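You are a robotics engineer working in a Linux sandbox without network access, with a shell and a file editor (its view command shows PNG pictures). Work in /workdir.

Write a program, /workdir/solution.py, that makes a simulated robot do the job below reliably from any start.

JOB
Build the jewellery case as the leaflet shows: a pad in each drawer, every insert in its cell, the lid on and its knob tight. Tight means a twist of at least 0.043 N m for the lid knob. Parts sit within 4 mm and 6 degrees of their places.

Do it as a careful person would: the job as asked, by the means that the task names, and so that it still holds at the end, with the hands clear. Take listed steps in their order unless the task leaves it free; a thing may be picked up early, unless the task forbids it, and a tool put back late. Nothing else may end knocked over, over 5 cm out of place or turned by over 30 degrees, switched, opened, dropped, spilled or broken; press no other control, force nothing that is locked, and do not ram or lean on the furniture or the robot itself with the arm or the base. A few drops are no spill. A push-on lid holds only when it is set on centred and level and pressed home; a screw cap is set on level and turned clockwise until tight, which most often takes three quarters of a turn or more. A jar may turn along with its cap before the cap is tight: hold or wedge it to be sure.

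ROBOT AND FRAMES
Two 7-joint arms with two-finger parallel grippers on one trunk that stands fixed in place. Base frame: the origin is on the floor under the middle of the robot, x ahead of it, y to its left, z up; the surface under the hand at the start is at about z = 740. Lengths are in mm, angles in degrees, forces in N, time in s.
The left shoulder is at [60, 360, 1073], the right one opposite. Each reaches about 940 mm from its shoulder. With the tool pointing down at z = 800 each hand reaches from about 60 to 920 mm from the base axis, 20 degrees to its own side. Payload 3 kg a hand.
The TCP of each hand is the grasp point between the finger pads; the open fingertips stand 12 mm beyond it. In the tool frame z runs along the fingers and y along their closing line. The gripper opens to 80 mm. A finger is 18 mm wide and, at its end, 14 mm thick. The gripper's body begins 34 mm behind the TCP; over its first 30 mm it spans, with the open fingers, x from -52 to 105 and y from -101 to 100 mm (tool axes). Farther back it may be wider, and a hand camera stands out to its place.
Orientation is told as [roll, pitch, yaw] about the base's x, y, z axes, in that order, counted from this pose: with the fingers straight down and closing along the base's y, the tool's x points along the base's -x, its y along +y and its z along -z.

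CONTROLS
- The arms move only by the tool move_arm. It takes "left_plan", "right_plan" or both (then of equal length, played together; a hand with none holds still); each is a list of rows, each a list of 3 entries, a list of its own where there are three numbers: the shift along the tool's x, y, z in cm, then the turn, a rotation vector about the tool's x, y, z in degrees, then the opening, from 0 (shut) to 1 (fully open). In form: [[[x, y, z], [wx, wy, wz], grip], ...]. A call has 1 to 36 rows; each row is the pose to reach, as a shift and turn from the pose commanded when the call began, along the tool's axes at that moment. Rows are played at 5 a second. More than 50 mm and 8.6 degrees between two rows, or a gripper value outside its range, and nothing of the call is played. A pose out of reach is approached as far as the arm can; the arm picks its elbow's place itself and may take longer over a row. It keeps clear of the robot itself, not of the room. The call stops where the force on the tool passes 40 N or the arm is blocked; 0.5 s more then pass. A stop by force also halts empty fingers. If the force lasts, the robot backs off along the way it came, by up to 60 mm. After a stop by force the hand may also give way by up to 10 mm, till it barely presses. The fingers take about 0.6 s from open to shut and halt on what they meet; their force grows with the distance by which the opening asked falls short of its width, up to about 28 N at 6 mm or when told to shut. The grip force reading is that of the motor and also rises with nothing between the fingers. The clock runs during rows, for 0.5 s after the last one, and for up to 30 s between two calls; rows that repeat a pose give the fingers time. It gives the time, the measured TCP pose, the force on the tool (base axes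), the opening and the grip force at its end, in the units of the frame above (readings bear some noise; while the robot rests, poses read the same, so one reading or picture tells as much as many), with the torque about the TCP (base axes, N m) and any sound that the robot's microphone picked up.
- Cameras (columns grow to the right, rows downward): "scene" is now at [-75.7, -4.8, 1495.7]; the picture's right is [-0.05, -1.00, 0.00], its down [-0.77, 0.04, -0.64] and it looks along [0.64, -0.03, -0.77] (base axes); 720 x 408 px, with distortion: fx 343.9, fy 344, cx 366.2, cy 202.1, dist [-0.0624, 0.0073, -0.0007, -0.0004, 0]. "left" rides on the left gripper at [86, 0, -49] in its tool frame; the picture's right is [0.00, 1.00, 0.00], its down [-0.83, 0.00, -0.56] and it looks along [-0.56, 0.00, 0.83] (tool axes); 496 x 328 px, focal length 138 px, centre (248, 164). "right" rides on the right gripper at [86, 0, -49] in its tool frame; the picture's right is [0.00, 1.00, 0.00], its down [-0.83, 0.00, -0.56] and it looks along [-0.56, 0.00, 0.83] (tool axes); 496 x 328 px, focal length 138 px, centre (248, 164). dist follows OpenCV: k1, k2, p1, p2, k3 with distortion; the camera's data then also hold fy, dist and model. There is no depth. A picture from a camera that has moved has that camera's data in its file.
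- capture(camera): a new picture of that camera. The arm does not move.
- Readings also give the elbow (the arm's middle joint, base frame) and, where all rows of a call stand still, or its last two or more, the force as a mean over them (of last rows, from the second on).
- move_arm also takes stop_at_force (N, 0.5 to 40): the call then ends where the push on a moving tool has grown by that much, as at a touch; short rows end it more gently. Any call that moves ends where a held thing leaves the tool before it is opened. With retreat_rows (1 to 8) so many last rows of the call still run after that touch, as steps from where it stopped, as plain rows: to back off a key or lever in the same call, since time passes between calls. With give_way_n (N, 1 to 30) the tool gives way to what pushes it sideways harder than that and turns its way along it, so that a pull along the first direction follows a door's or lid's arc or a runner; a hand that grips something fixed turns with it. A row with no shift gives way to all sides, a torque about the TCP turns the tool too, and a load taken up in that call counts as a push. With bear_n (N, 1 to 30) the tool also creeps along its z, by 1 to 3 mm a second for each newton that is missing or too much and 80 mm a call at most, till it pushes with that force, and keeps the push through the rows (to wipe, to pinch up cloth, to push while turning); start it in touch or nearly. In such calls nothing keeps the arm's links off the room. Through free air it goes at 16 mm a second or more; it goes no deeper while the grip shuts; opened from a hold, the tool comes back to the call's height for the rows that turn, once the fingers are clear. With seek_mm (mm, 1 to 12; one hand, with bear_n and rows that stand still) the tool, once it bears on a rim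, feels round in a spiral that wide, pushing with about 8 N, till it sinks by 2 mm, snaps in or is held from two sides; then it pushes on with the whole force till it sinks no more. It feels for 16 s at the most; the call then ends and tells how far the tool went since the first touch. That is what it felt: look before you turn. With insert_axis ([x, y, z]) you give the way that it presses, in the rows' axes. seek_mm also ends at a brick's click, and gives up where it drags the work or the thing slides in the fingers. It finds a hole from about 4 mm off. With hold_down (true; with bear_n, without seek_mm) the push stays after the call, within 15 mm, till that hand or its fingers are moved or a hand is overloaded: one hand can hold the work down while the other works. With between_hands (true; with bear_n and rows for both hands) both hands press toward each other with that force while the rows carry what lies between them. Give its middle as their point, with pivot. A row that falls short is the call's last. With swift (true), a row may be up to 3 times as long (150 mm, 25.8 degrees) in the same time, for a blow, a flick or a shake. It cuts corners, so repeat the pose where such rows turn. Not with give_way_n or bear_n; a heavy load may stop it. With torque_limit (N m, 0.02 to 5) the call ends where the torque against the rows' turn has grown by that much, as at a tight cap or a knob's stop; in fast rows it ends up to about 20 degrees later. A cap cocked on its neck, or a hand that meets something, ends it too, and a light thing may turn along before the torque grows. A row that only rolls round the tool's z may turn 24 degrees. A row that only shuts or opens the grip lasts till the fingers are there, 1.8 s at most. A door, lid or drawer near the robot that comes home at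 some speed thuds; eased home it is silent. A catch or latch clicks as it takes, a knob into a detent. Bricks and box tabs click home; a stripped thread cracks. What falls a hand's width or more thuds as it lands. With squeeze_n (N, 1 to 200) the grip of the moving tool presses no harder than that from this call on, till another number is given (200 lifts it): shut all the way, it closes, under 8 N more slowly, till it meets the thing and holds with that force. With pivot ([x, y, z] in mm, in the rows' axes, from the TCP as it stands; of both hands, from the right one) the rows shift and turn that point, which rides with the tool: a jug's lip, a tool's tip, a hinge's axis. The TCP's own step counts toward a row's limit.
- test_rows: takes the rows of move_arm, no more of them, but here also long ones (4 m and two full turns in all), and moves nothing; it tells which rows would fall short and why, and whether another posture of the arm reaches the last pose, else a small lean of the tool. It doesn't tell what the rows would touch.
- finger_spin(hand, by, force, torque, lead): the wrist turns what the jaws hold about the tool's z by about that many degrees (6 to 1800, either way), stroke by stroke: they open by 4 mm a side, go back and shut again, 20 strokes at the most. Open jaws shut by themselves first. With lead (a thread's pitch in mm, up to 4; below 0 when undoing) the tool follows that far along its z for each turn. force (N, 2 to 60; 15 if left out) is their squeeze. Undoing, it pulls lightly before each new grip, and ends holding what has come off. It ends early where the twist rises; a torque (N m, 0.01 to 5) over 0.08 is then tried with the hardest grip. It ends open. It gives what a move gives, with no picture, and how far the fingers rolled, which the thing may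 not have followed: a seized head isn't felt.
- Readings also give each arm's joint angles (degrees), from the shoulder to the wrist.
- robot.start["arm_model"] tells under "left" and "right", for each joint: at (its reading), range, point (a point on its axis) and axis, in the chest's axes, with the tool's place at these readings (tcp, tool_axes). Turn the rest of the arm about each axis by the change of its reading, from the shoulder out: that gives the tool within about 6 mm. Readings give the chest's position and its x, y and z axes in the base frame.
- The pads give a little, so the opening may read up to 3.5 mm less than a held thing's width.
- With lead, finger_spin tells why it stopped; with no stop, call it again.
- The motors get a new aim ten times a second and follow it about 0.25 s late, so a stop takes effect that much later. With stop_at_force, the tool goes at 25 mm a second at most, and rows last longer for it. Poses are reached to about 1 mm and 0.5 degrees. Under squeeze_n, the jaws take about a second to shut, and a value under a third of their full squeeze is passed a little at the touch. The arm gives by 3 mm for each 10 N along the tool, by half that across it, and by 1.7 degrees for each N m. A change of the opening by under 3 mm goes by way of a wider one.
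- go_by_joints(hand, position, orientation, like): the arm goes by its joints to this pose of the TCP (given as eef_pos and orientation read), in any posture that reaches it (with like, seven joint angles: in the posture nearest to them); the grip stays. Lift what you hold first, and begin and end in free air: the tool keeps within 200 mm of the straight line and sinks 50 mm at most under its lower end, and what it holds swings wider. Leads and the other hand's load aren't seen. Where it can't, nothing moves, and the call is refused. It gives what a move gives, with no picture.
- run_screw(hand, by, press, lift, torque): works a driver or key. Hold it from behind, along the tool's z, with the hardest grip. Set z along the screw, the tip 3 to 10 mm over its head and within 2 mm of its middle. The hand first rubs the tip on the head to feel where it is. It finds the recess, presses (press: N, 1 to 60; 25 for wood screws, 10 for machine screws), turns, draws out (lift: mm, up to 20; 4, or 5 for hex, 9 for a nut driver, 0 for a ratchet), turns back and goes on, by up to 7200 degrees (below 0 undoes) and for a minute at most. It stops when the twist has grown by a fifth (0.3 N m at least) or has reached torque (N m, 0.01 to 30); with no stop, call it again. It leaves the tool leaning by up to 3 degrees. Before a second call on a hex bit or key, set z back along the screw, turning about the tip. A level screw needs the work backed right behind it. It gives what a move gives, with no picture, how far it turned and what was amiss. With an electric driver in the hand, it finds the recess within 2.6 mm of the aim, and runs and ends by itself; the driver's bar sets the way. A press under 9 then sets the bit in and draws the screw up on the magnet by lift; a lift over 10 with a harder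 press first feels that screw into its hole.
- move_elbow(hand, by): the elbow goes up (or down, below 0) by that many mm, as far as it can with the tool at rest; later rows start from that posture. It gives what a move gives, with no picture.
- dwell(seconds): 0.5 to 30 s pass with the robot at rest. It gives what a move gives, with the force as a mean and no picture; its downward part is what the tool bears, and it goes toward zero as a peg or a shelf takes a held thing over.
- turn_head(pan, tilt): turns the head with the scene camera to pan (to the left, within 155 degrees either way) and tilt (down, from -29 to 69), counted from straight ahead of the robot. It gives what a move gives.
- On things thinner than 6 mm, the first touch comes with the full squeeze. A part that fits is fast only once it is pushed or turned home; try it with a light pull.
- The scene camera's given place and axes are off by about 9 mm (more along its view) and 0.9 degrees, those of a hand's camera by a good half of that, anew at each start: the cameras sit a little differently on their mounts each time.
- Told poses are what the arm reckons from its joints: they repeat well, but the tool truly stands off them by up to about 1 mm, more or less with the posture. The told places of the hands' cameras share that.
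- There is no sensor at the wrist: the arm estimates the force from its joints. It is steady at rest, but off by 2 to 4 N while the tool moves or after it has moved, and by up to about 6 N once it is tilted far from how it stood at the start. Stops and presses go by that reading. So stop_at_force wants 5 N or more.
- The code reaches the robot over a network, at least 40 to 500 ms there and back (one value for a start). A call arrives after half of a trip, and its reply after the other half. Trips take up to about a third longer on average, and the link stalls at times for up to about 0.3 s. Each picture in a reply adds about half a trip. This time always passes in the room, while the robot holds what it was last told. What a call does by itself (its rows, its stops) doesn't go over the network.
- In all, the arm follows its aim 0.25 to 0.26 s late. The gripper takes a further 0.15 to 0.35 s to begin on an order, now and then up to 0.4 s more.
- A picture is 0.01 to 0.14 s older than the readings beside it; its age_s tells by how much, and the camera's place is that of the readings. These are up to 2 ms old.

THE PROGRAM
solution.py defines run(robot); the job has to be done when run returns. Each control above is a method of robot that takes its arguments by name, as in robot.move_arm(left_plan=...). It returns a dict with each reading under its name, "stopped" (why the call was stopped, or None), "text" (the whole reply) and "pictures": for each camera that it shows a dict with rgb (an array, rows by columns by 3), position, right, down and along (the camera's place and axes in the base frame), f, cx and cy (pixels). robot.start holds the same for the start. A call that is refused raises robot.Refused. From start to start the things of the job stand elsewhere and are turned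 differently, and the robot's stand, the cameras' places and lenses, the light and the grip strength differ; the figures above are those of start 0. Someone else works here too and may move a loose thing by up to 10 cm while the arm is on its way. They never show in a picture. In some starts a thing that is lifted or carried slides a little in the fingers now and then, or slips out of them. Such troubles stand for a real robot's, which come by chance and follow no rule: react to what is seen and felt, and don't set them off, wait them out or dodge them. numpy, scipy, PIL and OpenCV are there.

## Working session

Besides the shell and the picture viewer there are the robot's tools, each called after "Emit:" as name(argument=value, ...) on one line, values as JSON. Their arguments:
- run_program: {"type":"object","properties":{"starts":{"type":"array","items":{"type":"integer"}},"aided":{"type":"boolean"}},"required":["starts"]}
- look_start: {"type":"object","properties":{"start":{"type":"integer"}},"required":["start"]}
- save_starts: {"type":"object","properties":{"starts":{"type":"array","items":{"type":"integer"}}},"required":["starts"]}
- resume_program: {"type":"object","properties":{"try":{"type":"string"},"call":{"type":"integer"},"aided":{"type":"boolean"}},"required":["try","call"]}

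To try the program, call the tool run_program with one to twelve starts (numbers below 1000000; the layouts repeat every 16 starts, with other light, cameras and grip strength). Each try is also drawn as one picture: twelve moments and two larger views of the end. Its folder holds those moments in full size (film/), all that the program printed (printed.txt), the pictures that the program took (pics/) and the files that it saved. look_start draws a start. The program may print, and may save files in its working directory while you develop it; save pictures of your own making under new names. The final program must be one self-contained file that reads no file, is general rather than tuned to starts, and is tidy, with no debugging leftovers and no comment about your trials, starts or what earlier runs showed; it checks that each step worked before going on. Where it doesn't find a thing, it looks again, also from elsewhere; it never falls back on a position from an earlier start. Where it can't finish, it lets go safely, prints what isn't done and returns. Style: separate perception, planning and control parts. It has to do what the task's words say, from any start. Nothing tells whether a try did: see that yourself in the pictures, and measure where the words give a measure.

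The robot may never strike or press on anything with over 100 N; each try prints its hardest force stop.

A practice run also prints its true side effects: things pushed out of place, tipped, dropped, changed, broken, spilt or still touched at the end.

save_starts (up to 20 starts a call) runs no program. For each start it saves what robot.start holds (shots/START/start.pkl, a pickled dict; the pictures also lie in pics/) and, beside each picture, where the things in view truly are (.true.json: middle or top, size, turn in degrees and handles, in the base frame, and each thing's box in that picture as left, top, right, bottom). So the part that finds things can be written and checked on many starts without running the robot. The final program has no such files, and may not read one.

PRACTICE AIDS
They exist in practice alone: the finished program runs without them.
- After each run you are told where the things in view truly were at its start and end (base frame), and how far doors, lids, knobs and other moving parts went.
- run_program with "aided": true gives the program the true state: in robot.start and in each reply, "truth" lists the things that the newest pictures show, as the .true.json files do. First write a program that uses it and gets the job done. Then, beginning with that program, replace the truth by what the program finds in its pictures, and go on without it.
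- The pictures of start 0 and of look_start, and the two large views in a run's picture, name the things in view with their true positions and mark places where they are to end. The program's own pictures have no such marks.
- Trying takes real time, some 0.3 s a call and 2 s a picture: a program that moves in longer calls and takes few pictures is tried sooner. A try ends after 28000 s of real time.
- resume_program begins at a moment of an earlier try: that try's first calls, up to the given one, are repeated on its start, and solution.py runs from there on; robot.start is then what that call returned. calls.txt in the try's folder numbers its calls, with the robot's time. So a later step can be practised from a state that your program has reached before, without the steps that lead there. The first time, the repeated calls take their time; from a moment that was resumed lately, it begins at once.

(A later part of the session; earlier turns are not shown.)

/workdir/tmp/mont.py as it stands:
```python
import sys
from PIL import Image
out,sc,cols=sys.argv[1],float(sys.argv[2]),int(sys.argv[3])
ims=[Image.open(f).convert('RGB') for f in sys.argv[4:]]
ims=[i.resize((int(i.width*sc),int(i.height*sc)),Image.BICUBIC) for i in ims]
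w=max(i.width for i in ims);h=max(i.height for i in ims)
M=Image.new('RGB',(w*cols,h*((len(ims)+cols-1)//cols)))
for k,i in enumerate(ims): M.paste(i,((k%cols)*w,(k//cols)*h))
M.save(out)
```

View /workdir/tmp/a.png

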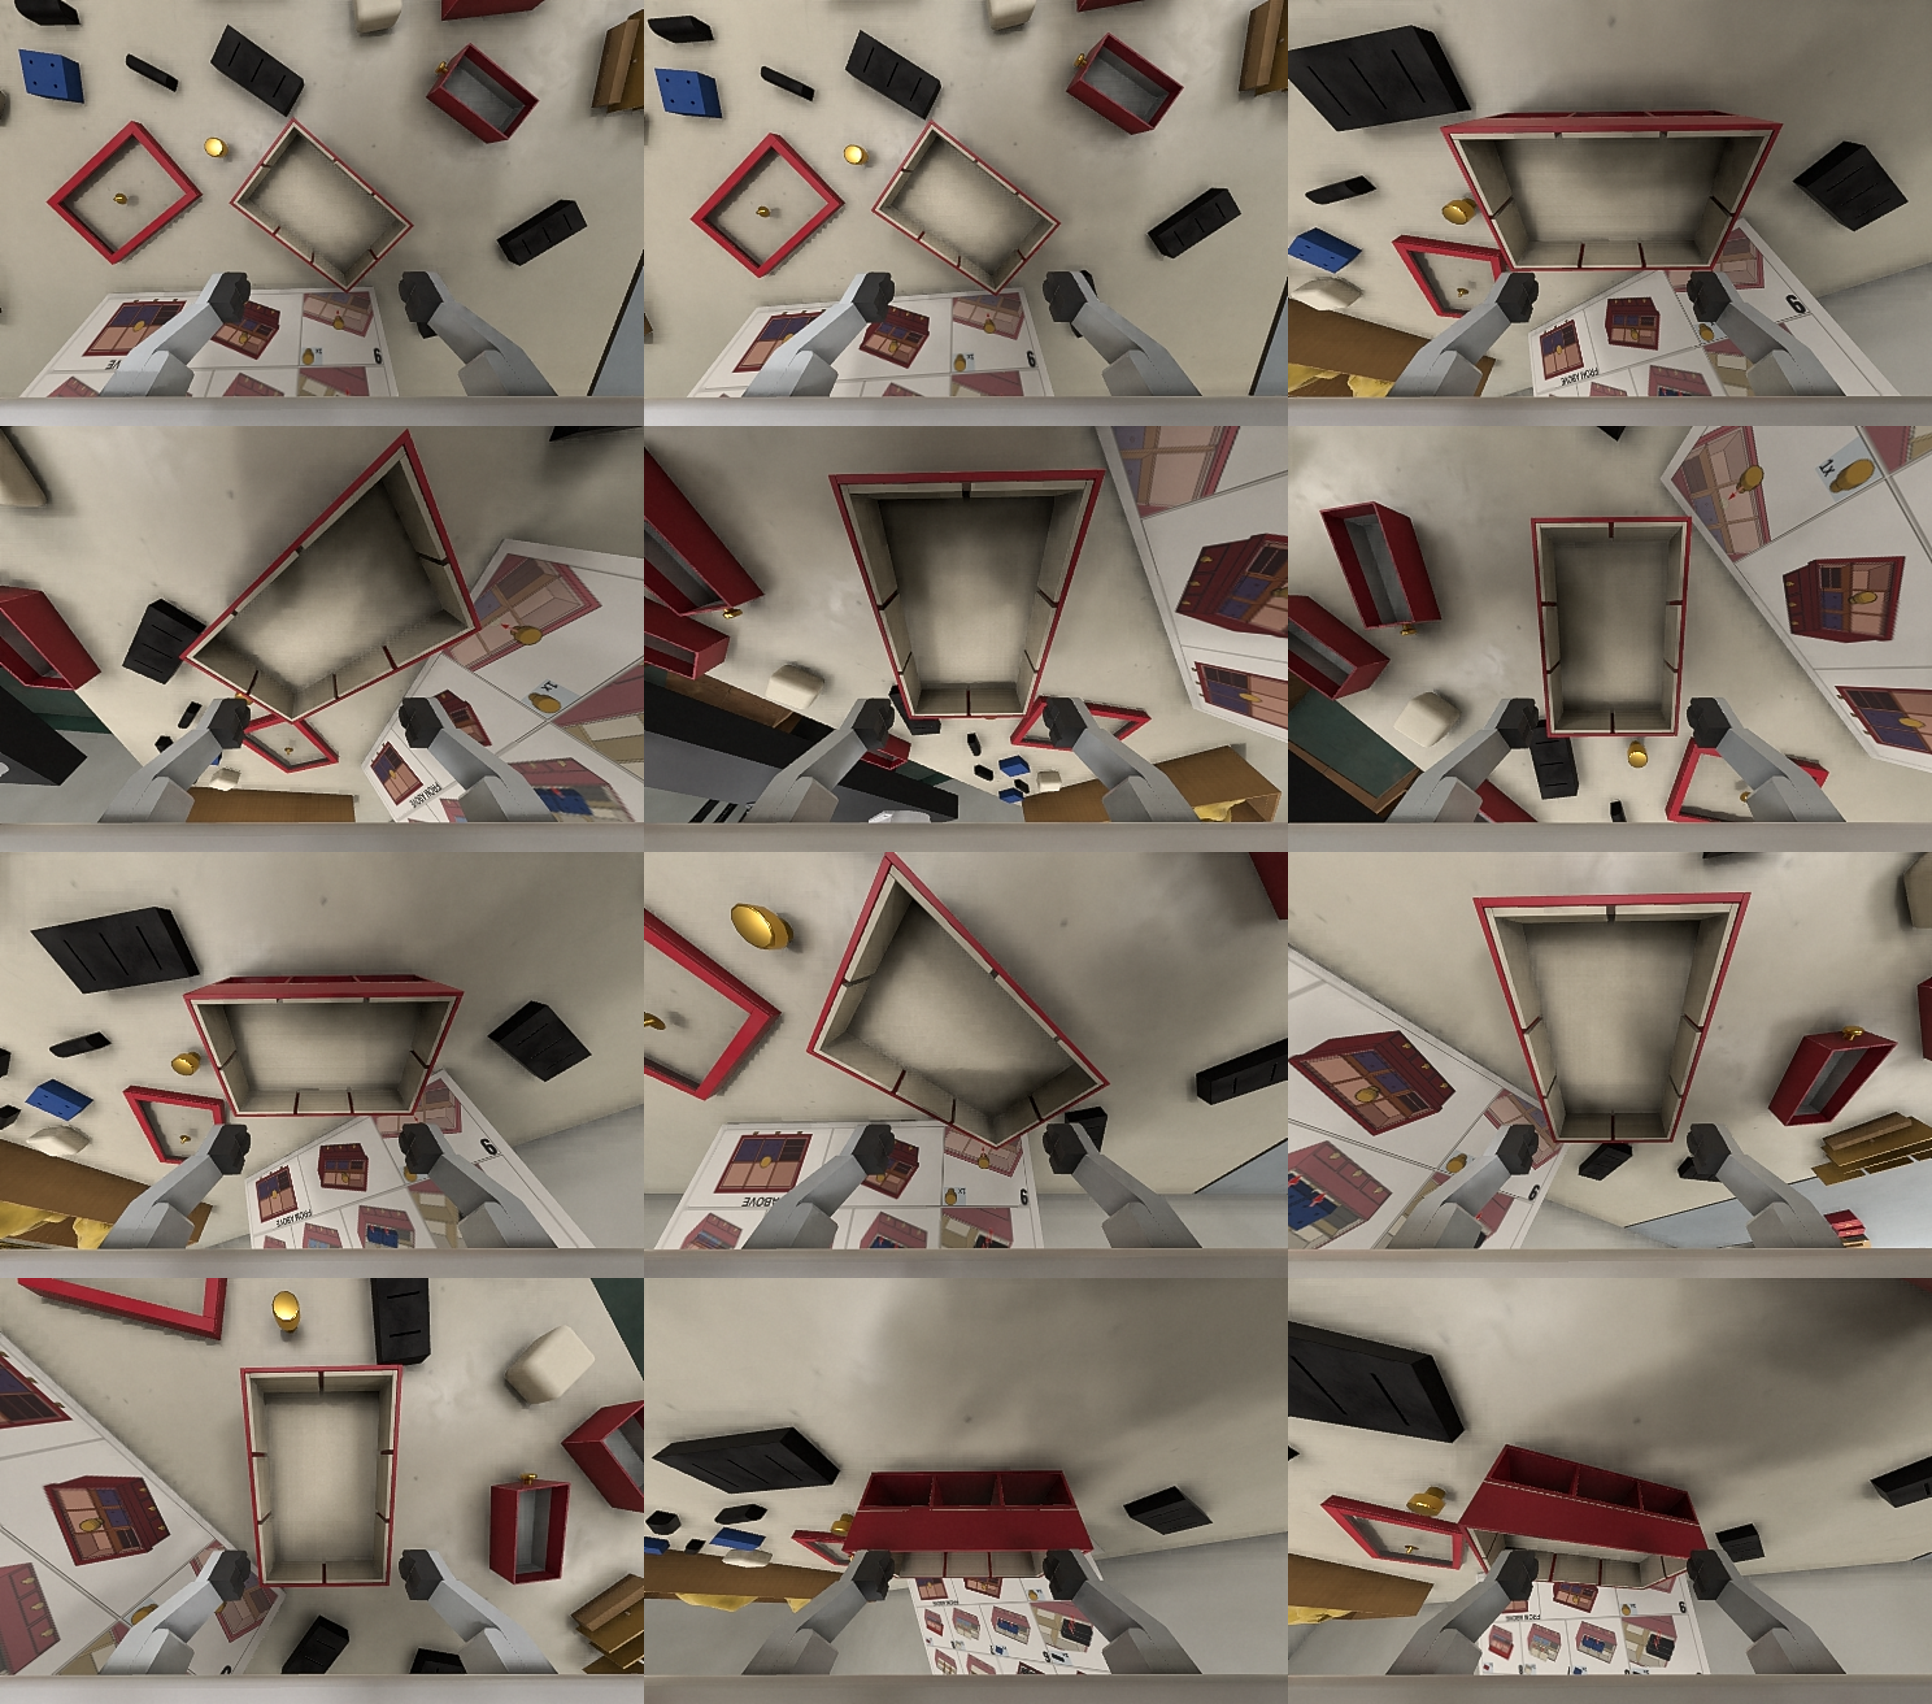

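```bash
cd /workdir/runs/004_start1; python3 ../../tmp/mont.py ../../tmp/a.png 1.3 3 my_drawer?.png my_rack?.png;  python3 ../../tmp/mont.py ../../tmp/b.png 1.0 4 my_pad?.png my_pillow?.png my_roll?.png my_knob?.png my_lid?.png my_stud?.png my_fing*.png
```

```text
(no output)
```

View /workdir/tmp/a.png

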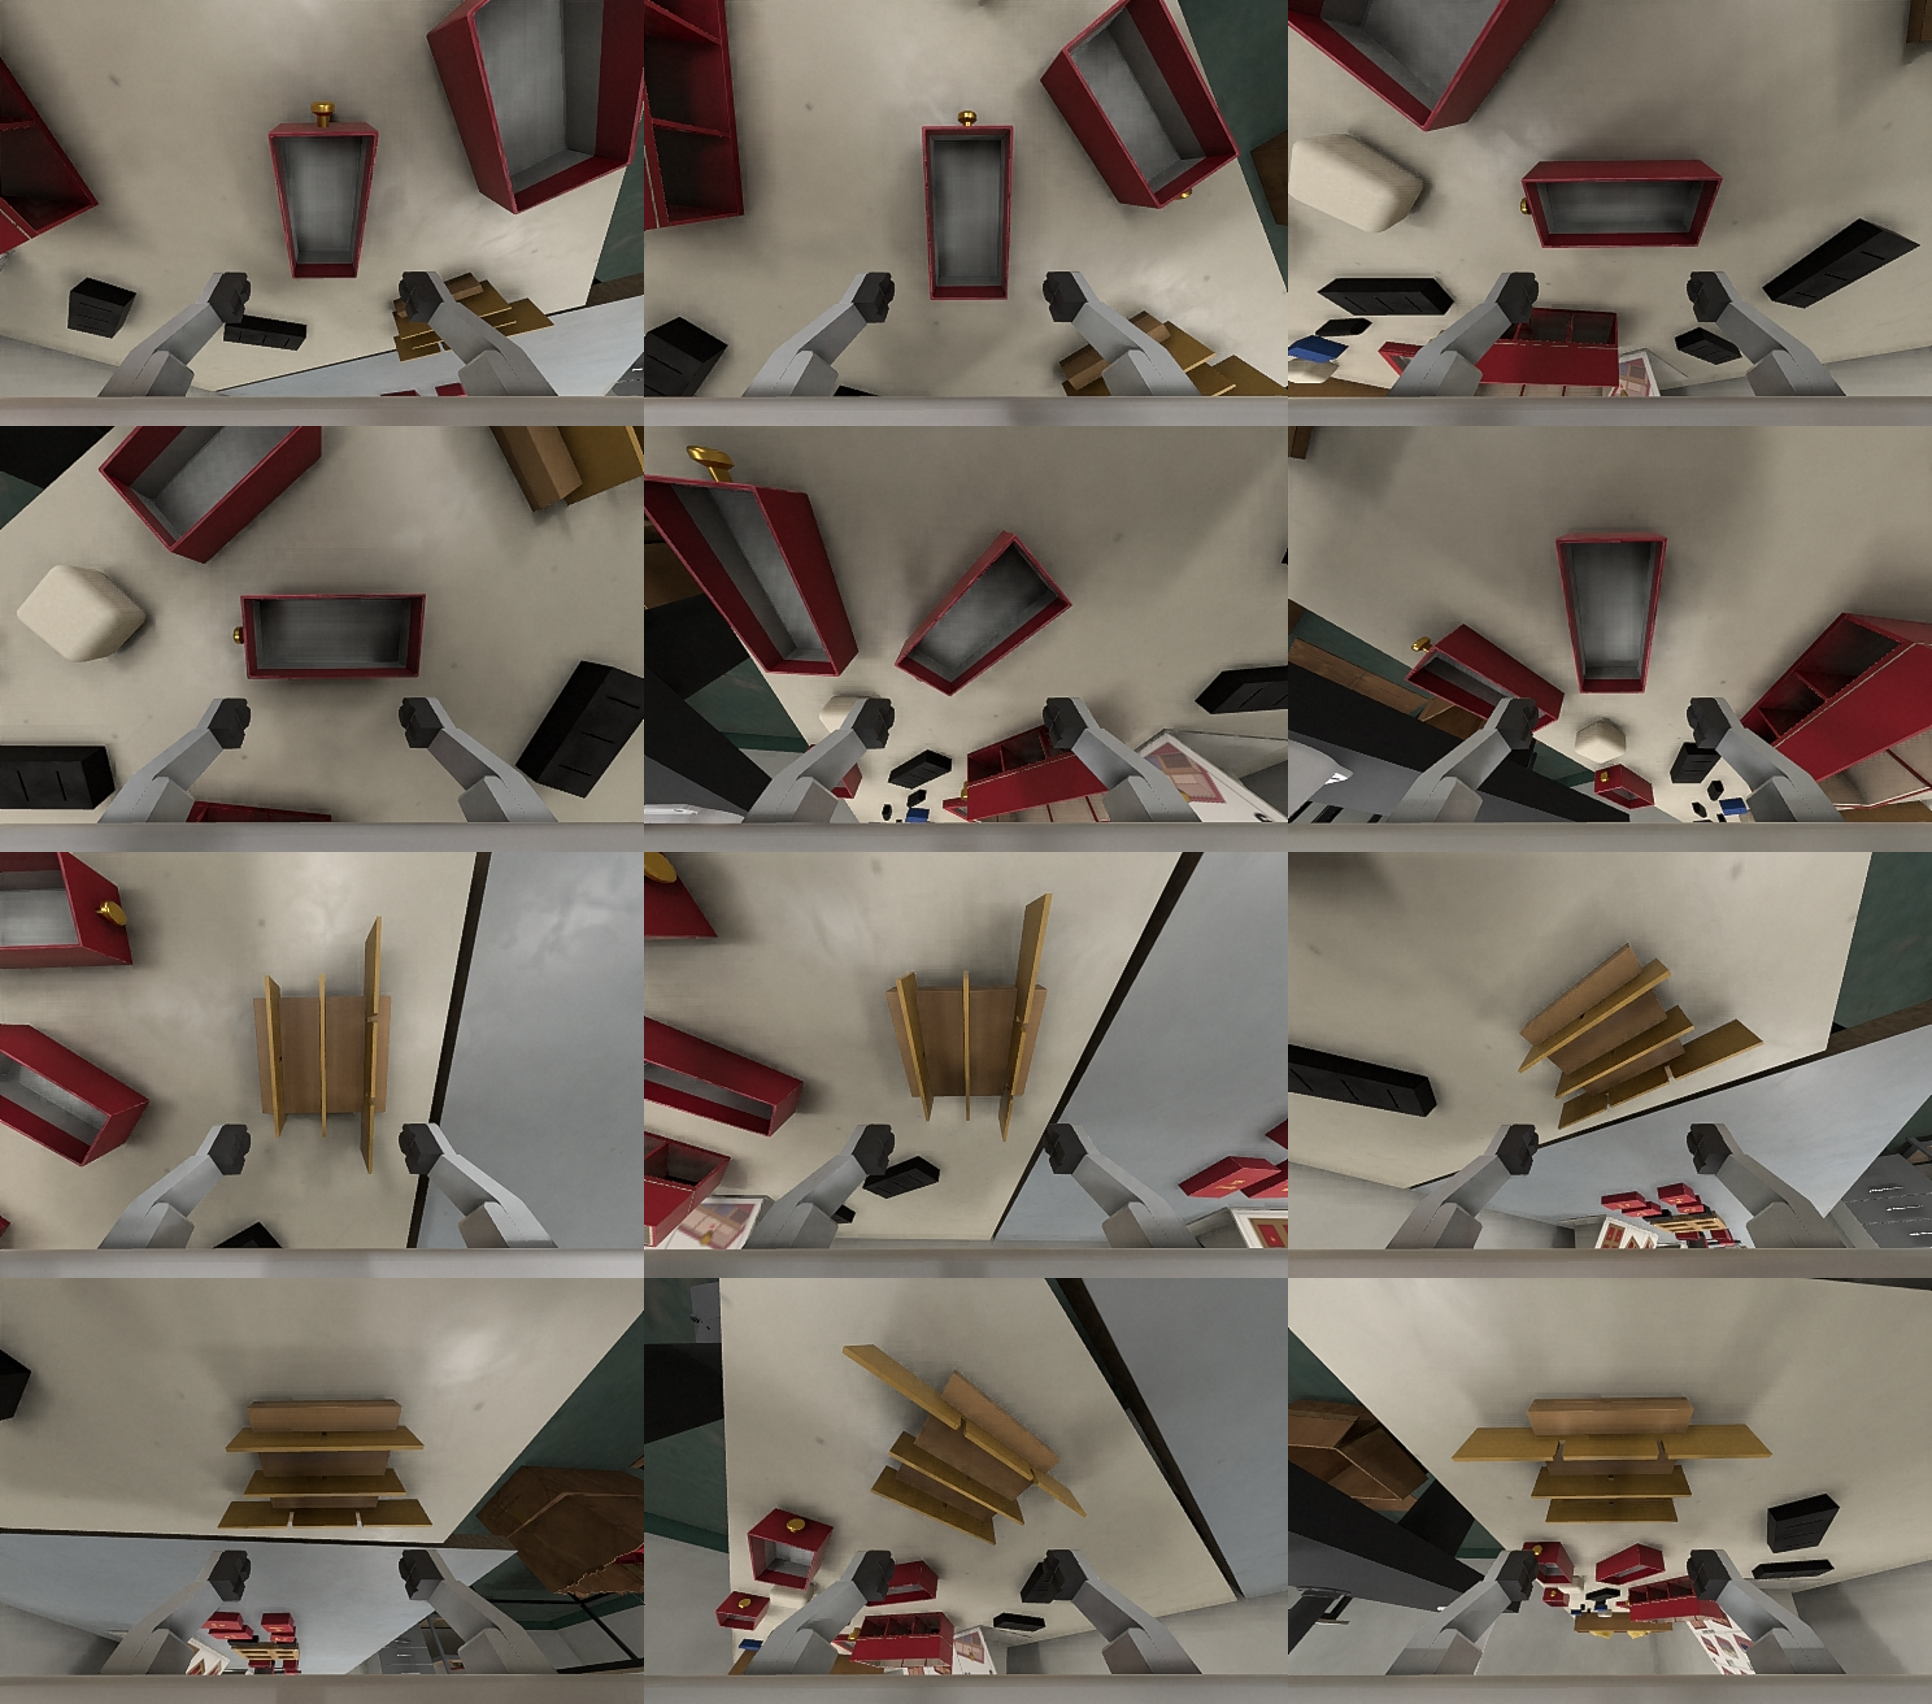

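View /workdir/tmp/b.png

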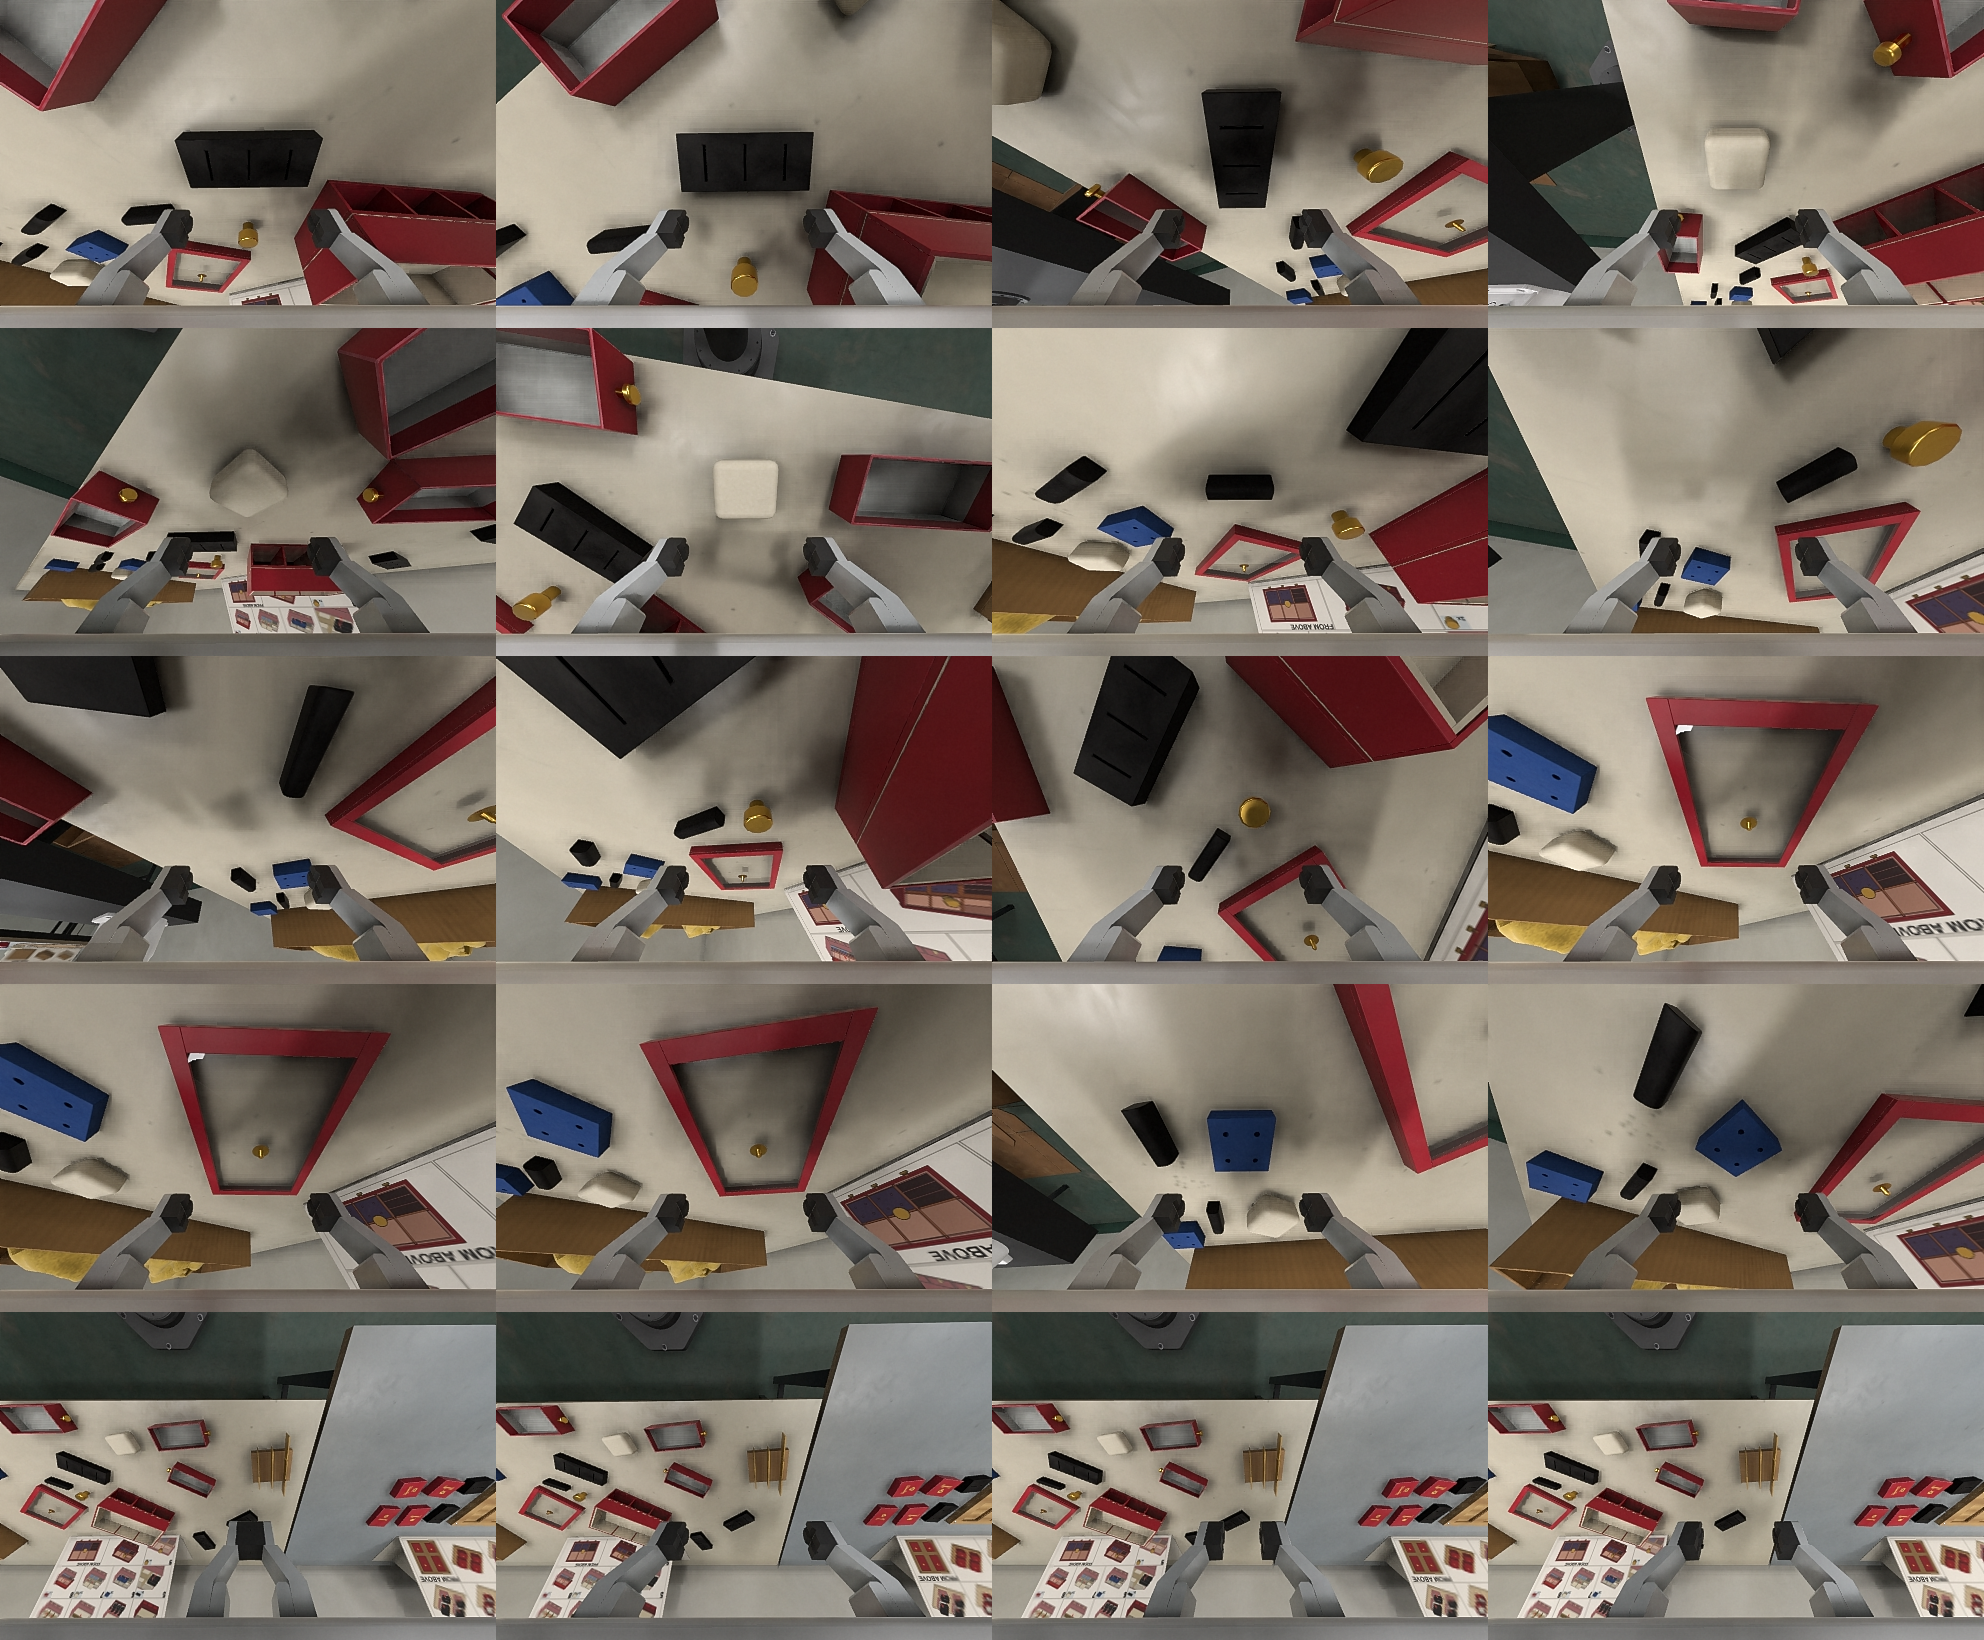

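```bash
cd /workdir/runs/004_start1; cat > ../../tmp/crop.py <<'E'
import sys
from PIL import Image
out,cols=sys.argv[1],int(sys.argv[2]); W=1800//cols
ims=[]
for a in sys.argv[3:]:
    f,x,y,w,h=a.split(','); x,y,w,h=map(int,(x,y,w,h))
    ims.append(Image.open(f).convert('RGB').crop((x,y,x+w,y+h)).resize((W,int(W*h/w)),Image.BICUBIC))
h=max(i.height for i in ims)
M=Image.new('RGB',(W*cols,h*((len(ims)+cols-1)//cols)))
for k,i in enumerate(ims): M.paste(i,((k%cols)*W,(k//cols)*h))
M.save(out)
E
python3 ../../tmp/crop.py ../../tmp/a.png 3 my_case4.png,200,20,170,130 my_case10.png,150,140,200,150 my_drawer0.png,170,70,200,150 my_rack5.png,150,80,200,150 my_roll0.png,190,110,120,90 my_stud1.png,340,150,130,98 my_knob0.png,165,130,130,98 my_fing10.png,120,190,130,98 my_fing0.png,185,190,130,98
```

```text
(no output)
```

View /workdir/tmp/a.png

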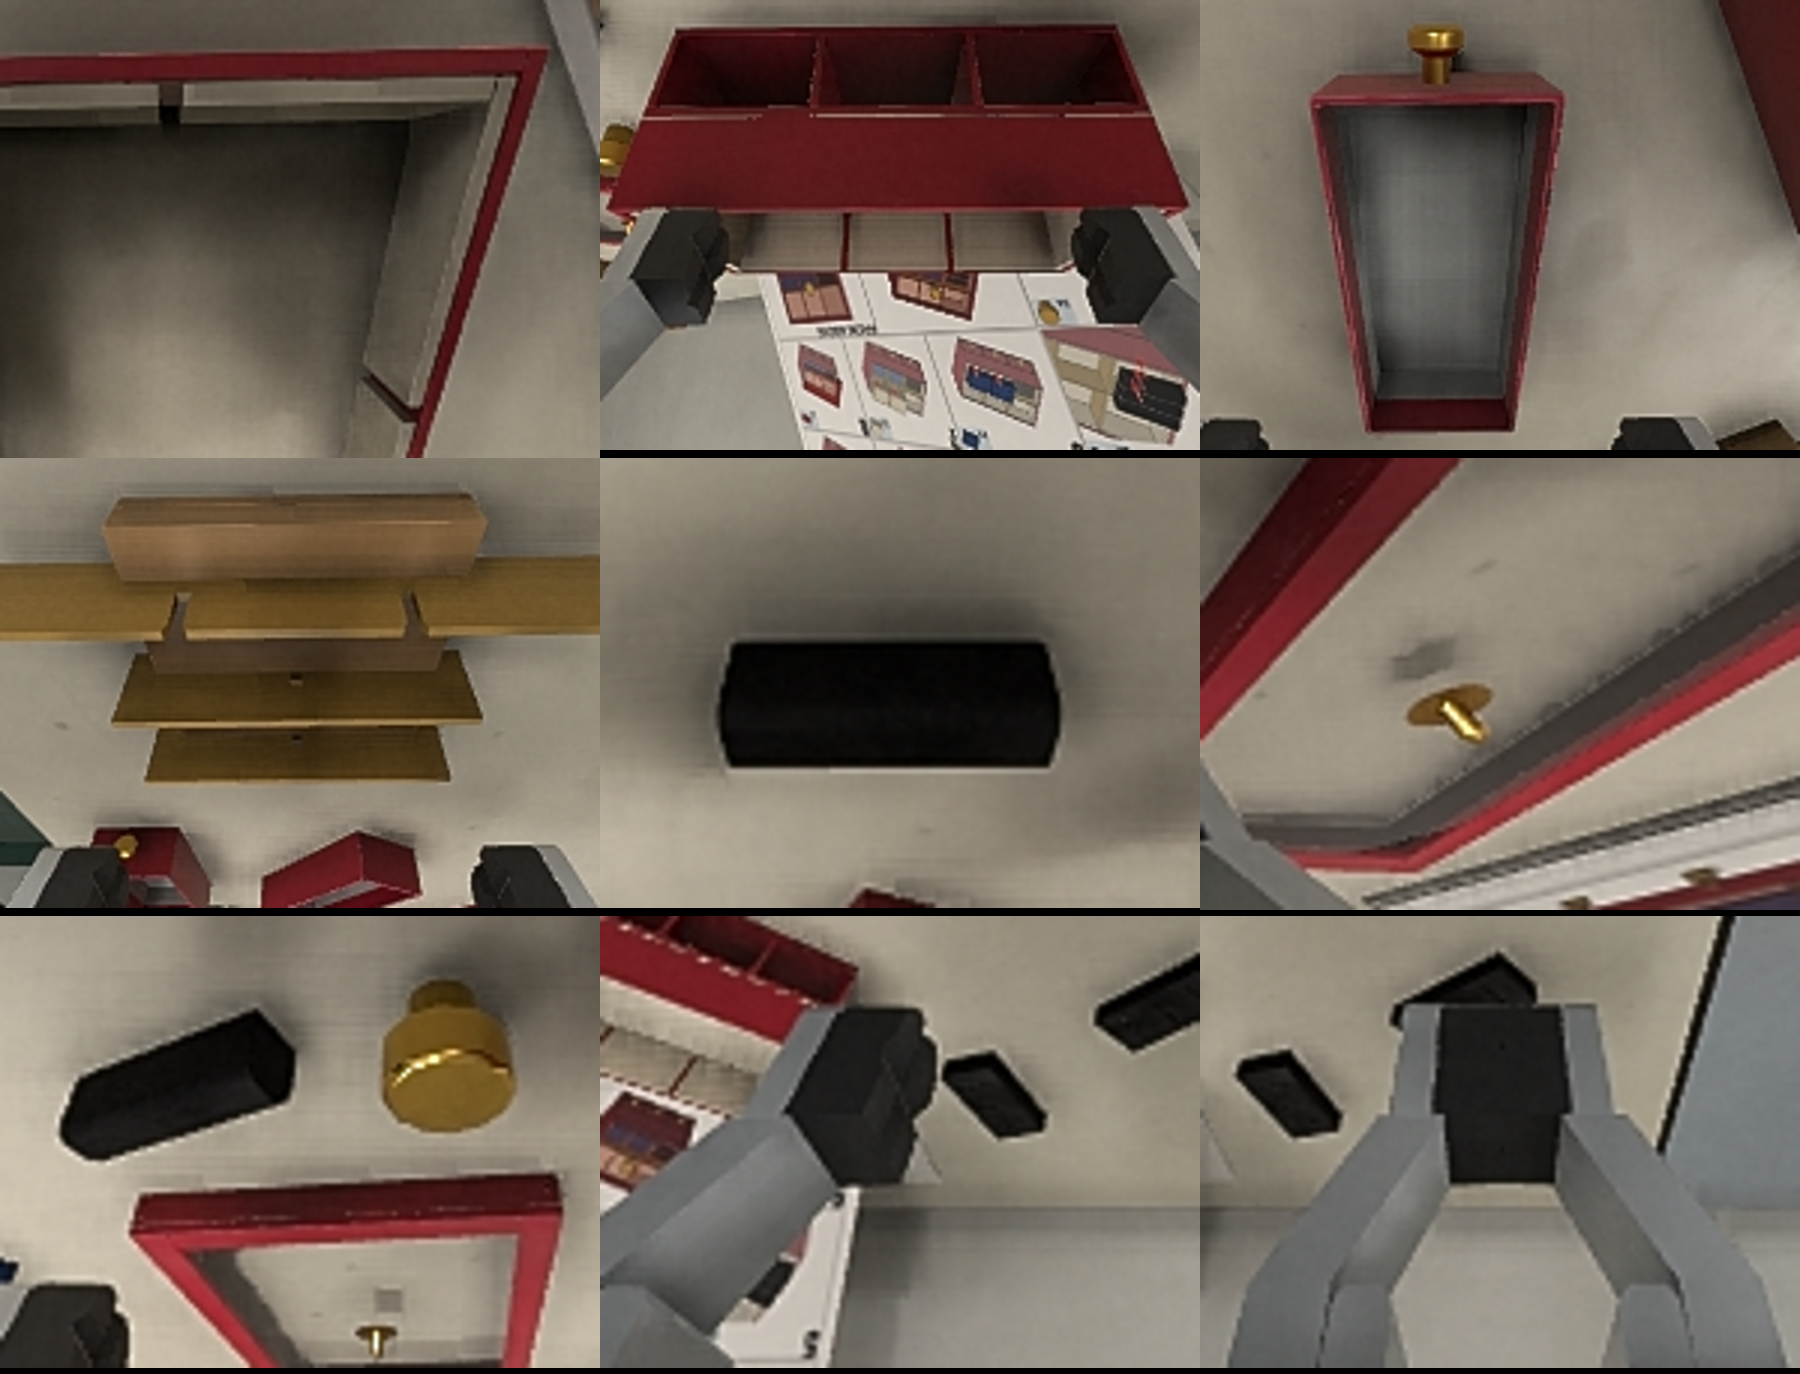

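```bash
cd /workdir; cat > tmp/col.py <<'E'
import pickle,json,numpy as np,cv2
from PIL import Image
np.set_printoptions(precision=2,suppress=True,linewidth=200)
def proj(p,X):
    d=np.array(X)-p['position']; x=d@p['right']/(d@p['along']); y=d@p['down']/(d@p['along'])
    if 'dist' in p:
        r2=x*x+y*y;k=1+p['dist'][0]*r2+p['dist'][1]*r2*r2;x*=k;y*=k
    return p['cx']+p['f']*x,p['cy']+p['f']*y
for s in range(0,16,2):
    d=pickle.load(open(f'shots/{s}/start.pkl','rb'))
    for c in('left','right'):
        p=d['pictures'][c]; im=p['rgb'].astype(float)
        th=json.load(open(f'shots/{s}/pics/000_{c}.true.json'))['things']
        pts=[proj(p,[x,y,740]) for x in range(480,800,20) for y in range(-300,300,20)]
        T=np.median([im[int(v),int(u)] for u,v in pts if 0<u<495 and 0<v<200],0)
        o={}
        for t in th:
            u,v=proj(p,[*t['centre'][:2],t['foot_top_z'][1]-4])
            if 100<u<400 and 5<v<200 and t['name'] in('drawer pad','stud pad','watch pillow'): o[t['name'][:4]]=np.median(im[int(v)-1:int(v)+2,int(u)-1:int(u)+2].reshape(-1,3),0)/T
        red=im[:200][im[:200,:,0]>1.8*im[:200,:,1]+5]
        print(s,c[0],T,'red',np.median(red,0)/T,*[f'{k}{v}' for k,v in o.items()])
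M=Image.new('RGB',(1800,1000))
for s in range(16):
    d=pickle.load(open(f'shots/{s}/start.pkl','rb'))
    im=Image.fromarray(d['pictures']['scene']['rgb']).crop((270,50,470,162)).resize((450,250),Image.LANCZOS); M.paste(im,(s%4*450,s//4*250))
M.save('tmp/a.png')
E
python3 tmp/col.py
```

```text
0 l [132.  122.  102.5] red [0.7  0.27 0.29] draw[0.14 0.15 0.16] watc[1.15 1.17 1.16] stud[0.25 0.42 0.82]
0 r [131. 118.  99.] red [0.59 0.25 0.26] draw[0.14 0.13 0.12] watc[1.12 1.14 1.13] stud[0.24 0.41 0.81]
2 l [124. 114.  98.] red [0.88 0.33 0.4 ] draw[0.13 0.12 0.13] stud[0.31 0.53 1.04]
2 r [109. 103.  87.] red [0.55 0.15 0.17] draw[0.12 0.11 0.11] watc[1.46 1.49 1.51] stud[0.32 0.52 1.06]
4 l [138.  131.5 114. ] red [0.67 0.24 0.27] draw[0.15 0.14 0.14]
4 r [138. 118.  95.] red [0.52 0.17 0.18] draw[0.15 0.13 0.13] watc[1.19 1.2  1.21] stud[0.3  0.48 0.93]
6 l [147.  134.5 113. ] red [0.86 0.33 0.37] draw[0.12 0.11 0.12] stud[0.27 0.45 0.88]
6 r [122. 113.  95.] red [0.72 0.21 0.25] draw[0.12 0.12 0.12] watc[1.48 1.5  1.54] stud[0.25 0.42 0.85]
8 l [147. 136. 116.] red [0.79 0.3  0.35] draw[0.15 0.15 0.16] stud[0.27 0.43 0.84]
8 r [159.  153.5 133. ] red [0.59 0.23 0.27] draw[0.18 0.19 0.2 ] watc[1.5  1.52 1.54] stud[0.28 0.46 0.89]
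10 l [151.  136.5 117.5] red [0.76 0.26 0.31] draw[0.13 0.12 0.13]
10 r [127. 105.  85.] red [0.58 0.2  0.21] watc[1.45 1.48 1.49] stud[0.3  0.48 0.96]
12 l [147. 134. 111.] red [0.8  0.28 0.33] draw[0.12 0.12 0.12]
12 r [151. 139. 117.] red [0.52 0.15 0.17] draw[0.15 0.15 0.15] watc[1.4  1.43 1.44] stud[0.28 0.45 0.85]
14 l [112.  108.   96.5] red [0.77 0.26 0.31] draw[0.16 0.16 0.18]
14 r [132. 127. 117.] red [0.7  0.3  0.33] draw[0.17 0.18 0.18] watc[1.68 1.71 1.69] stud[0.29 0.47 0.9 ]
```

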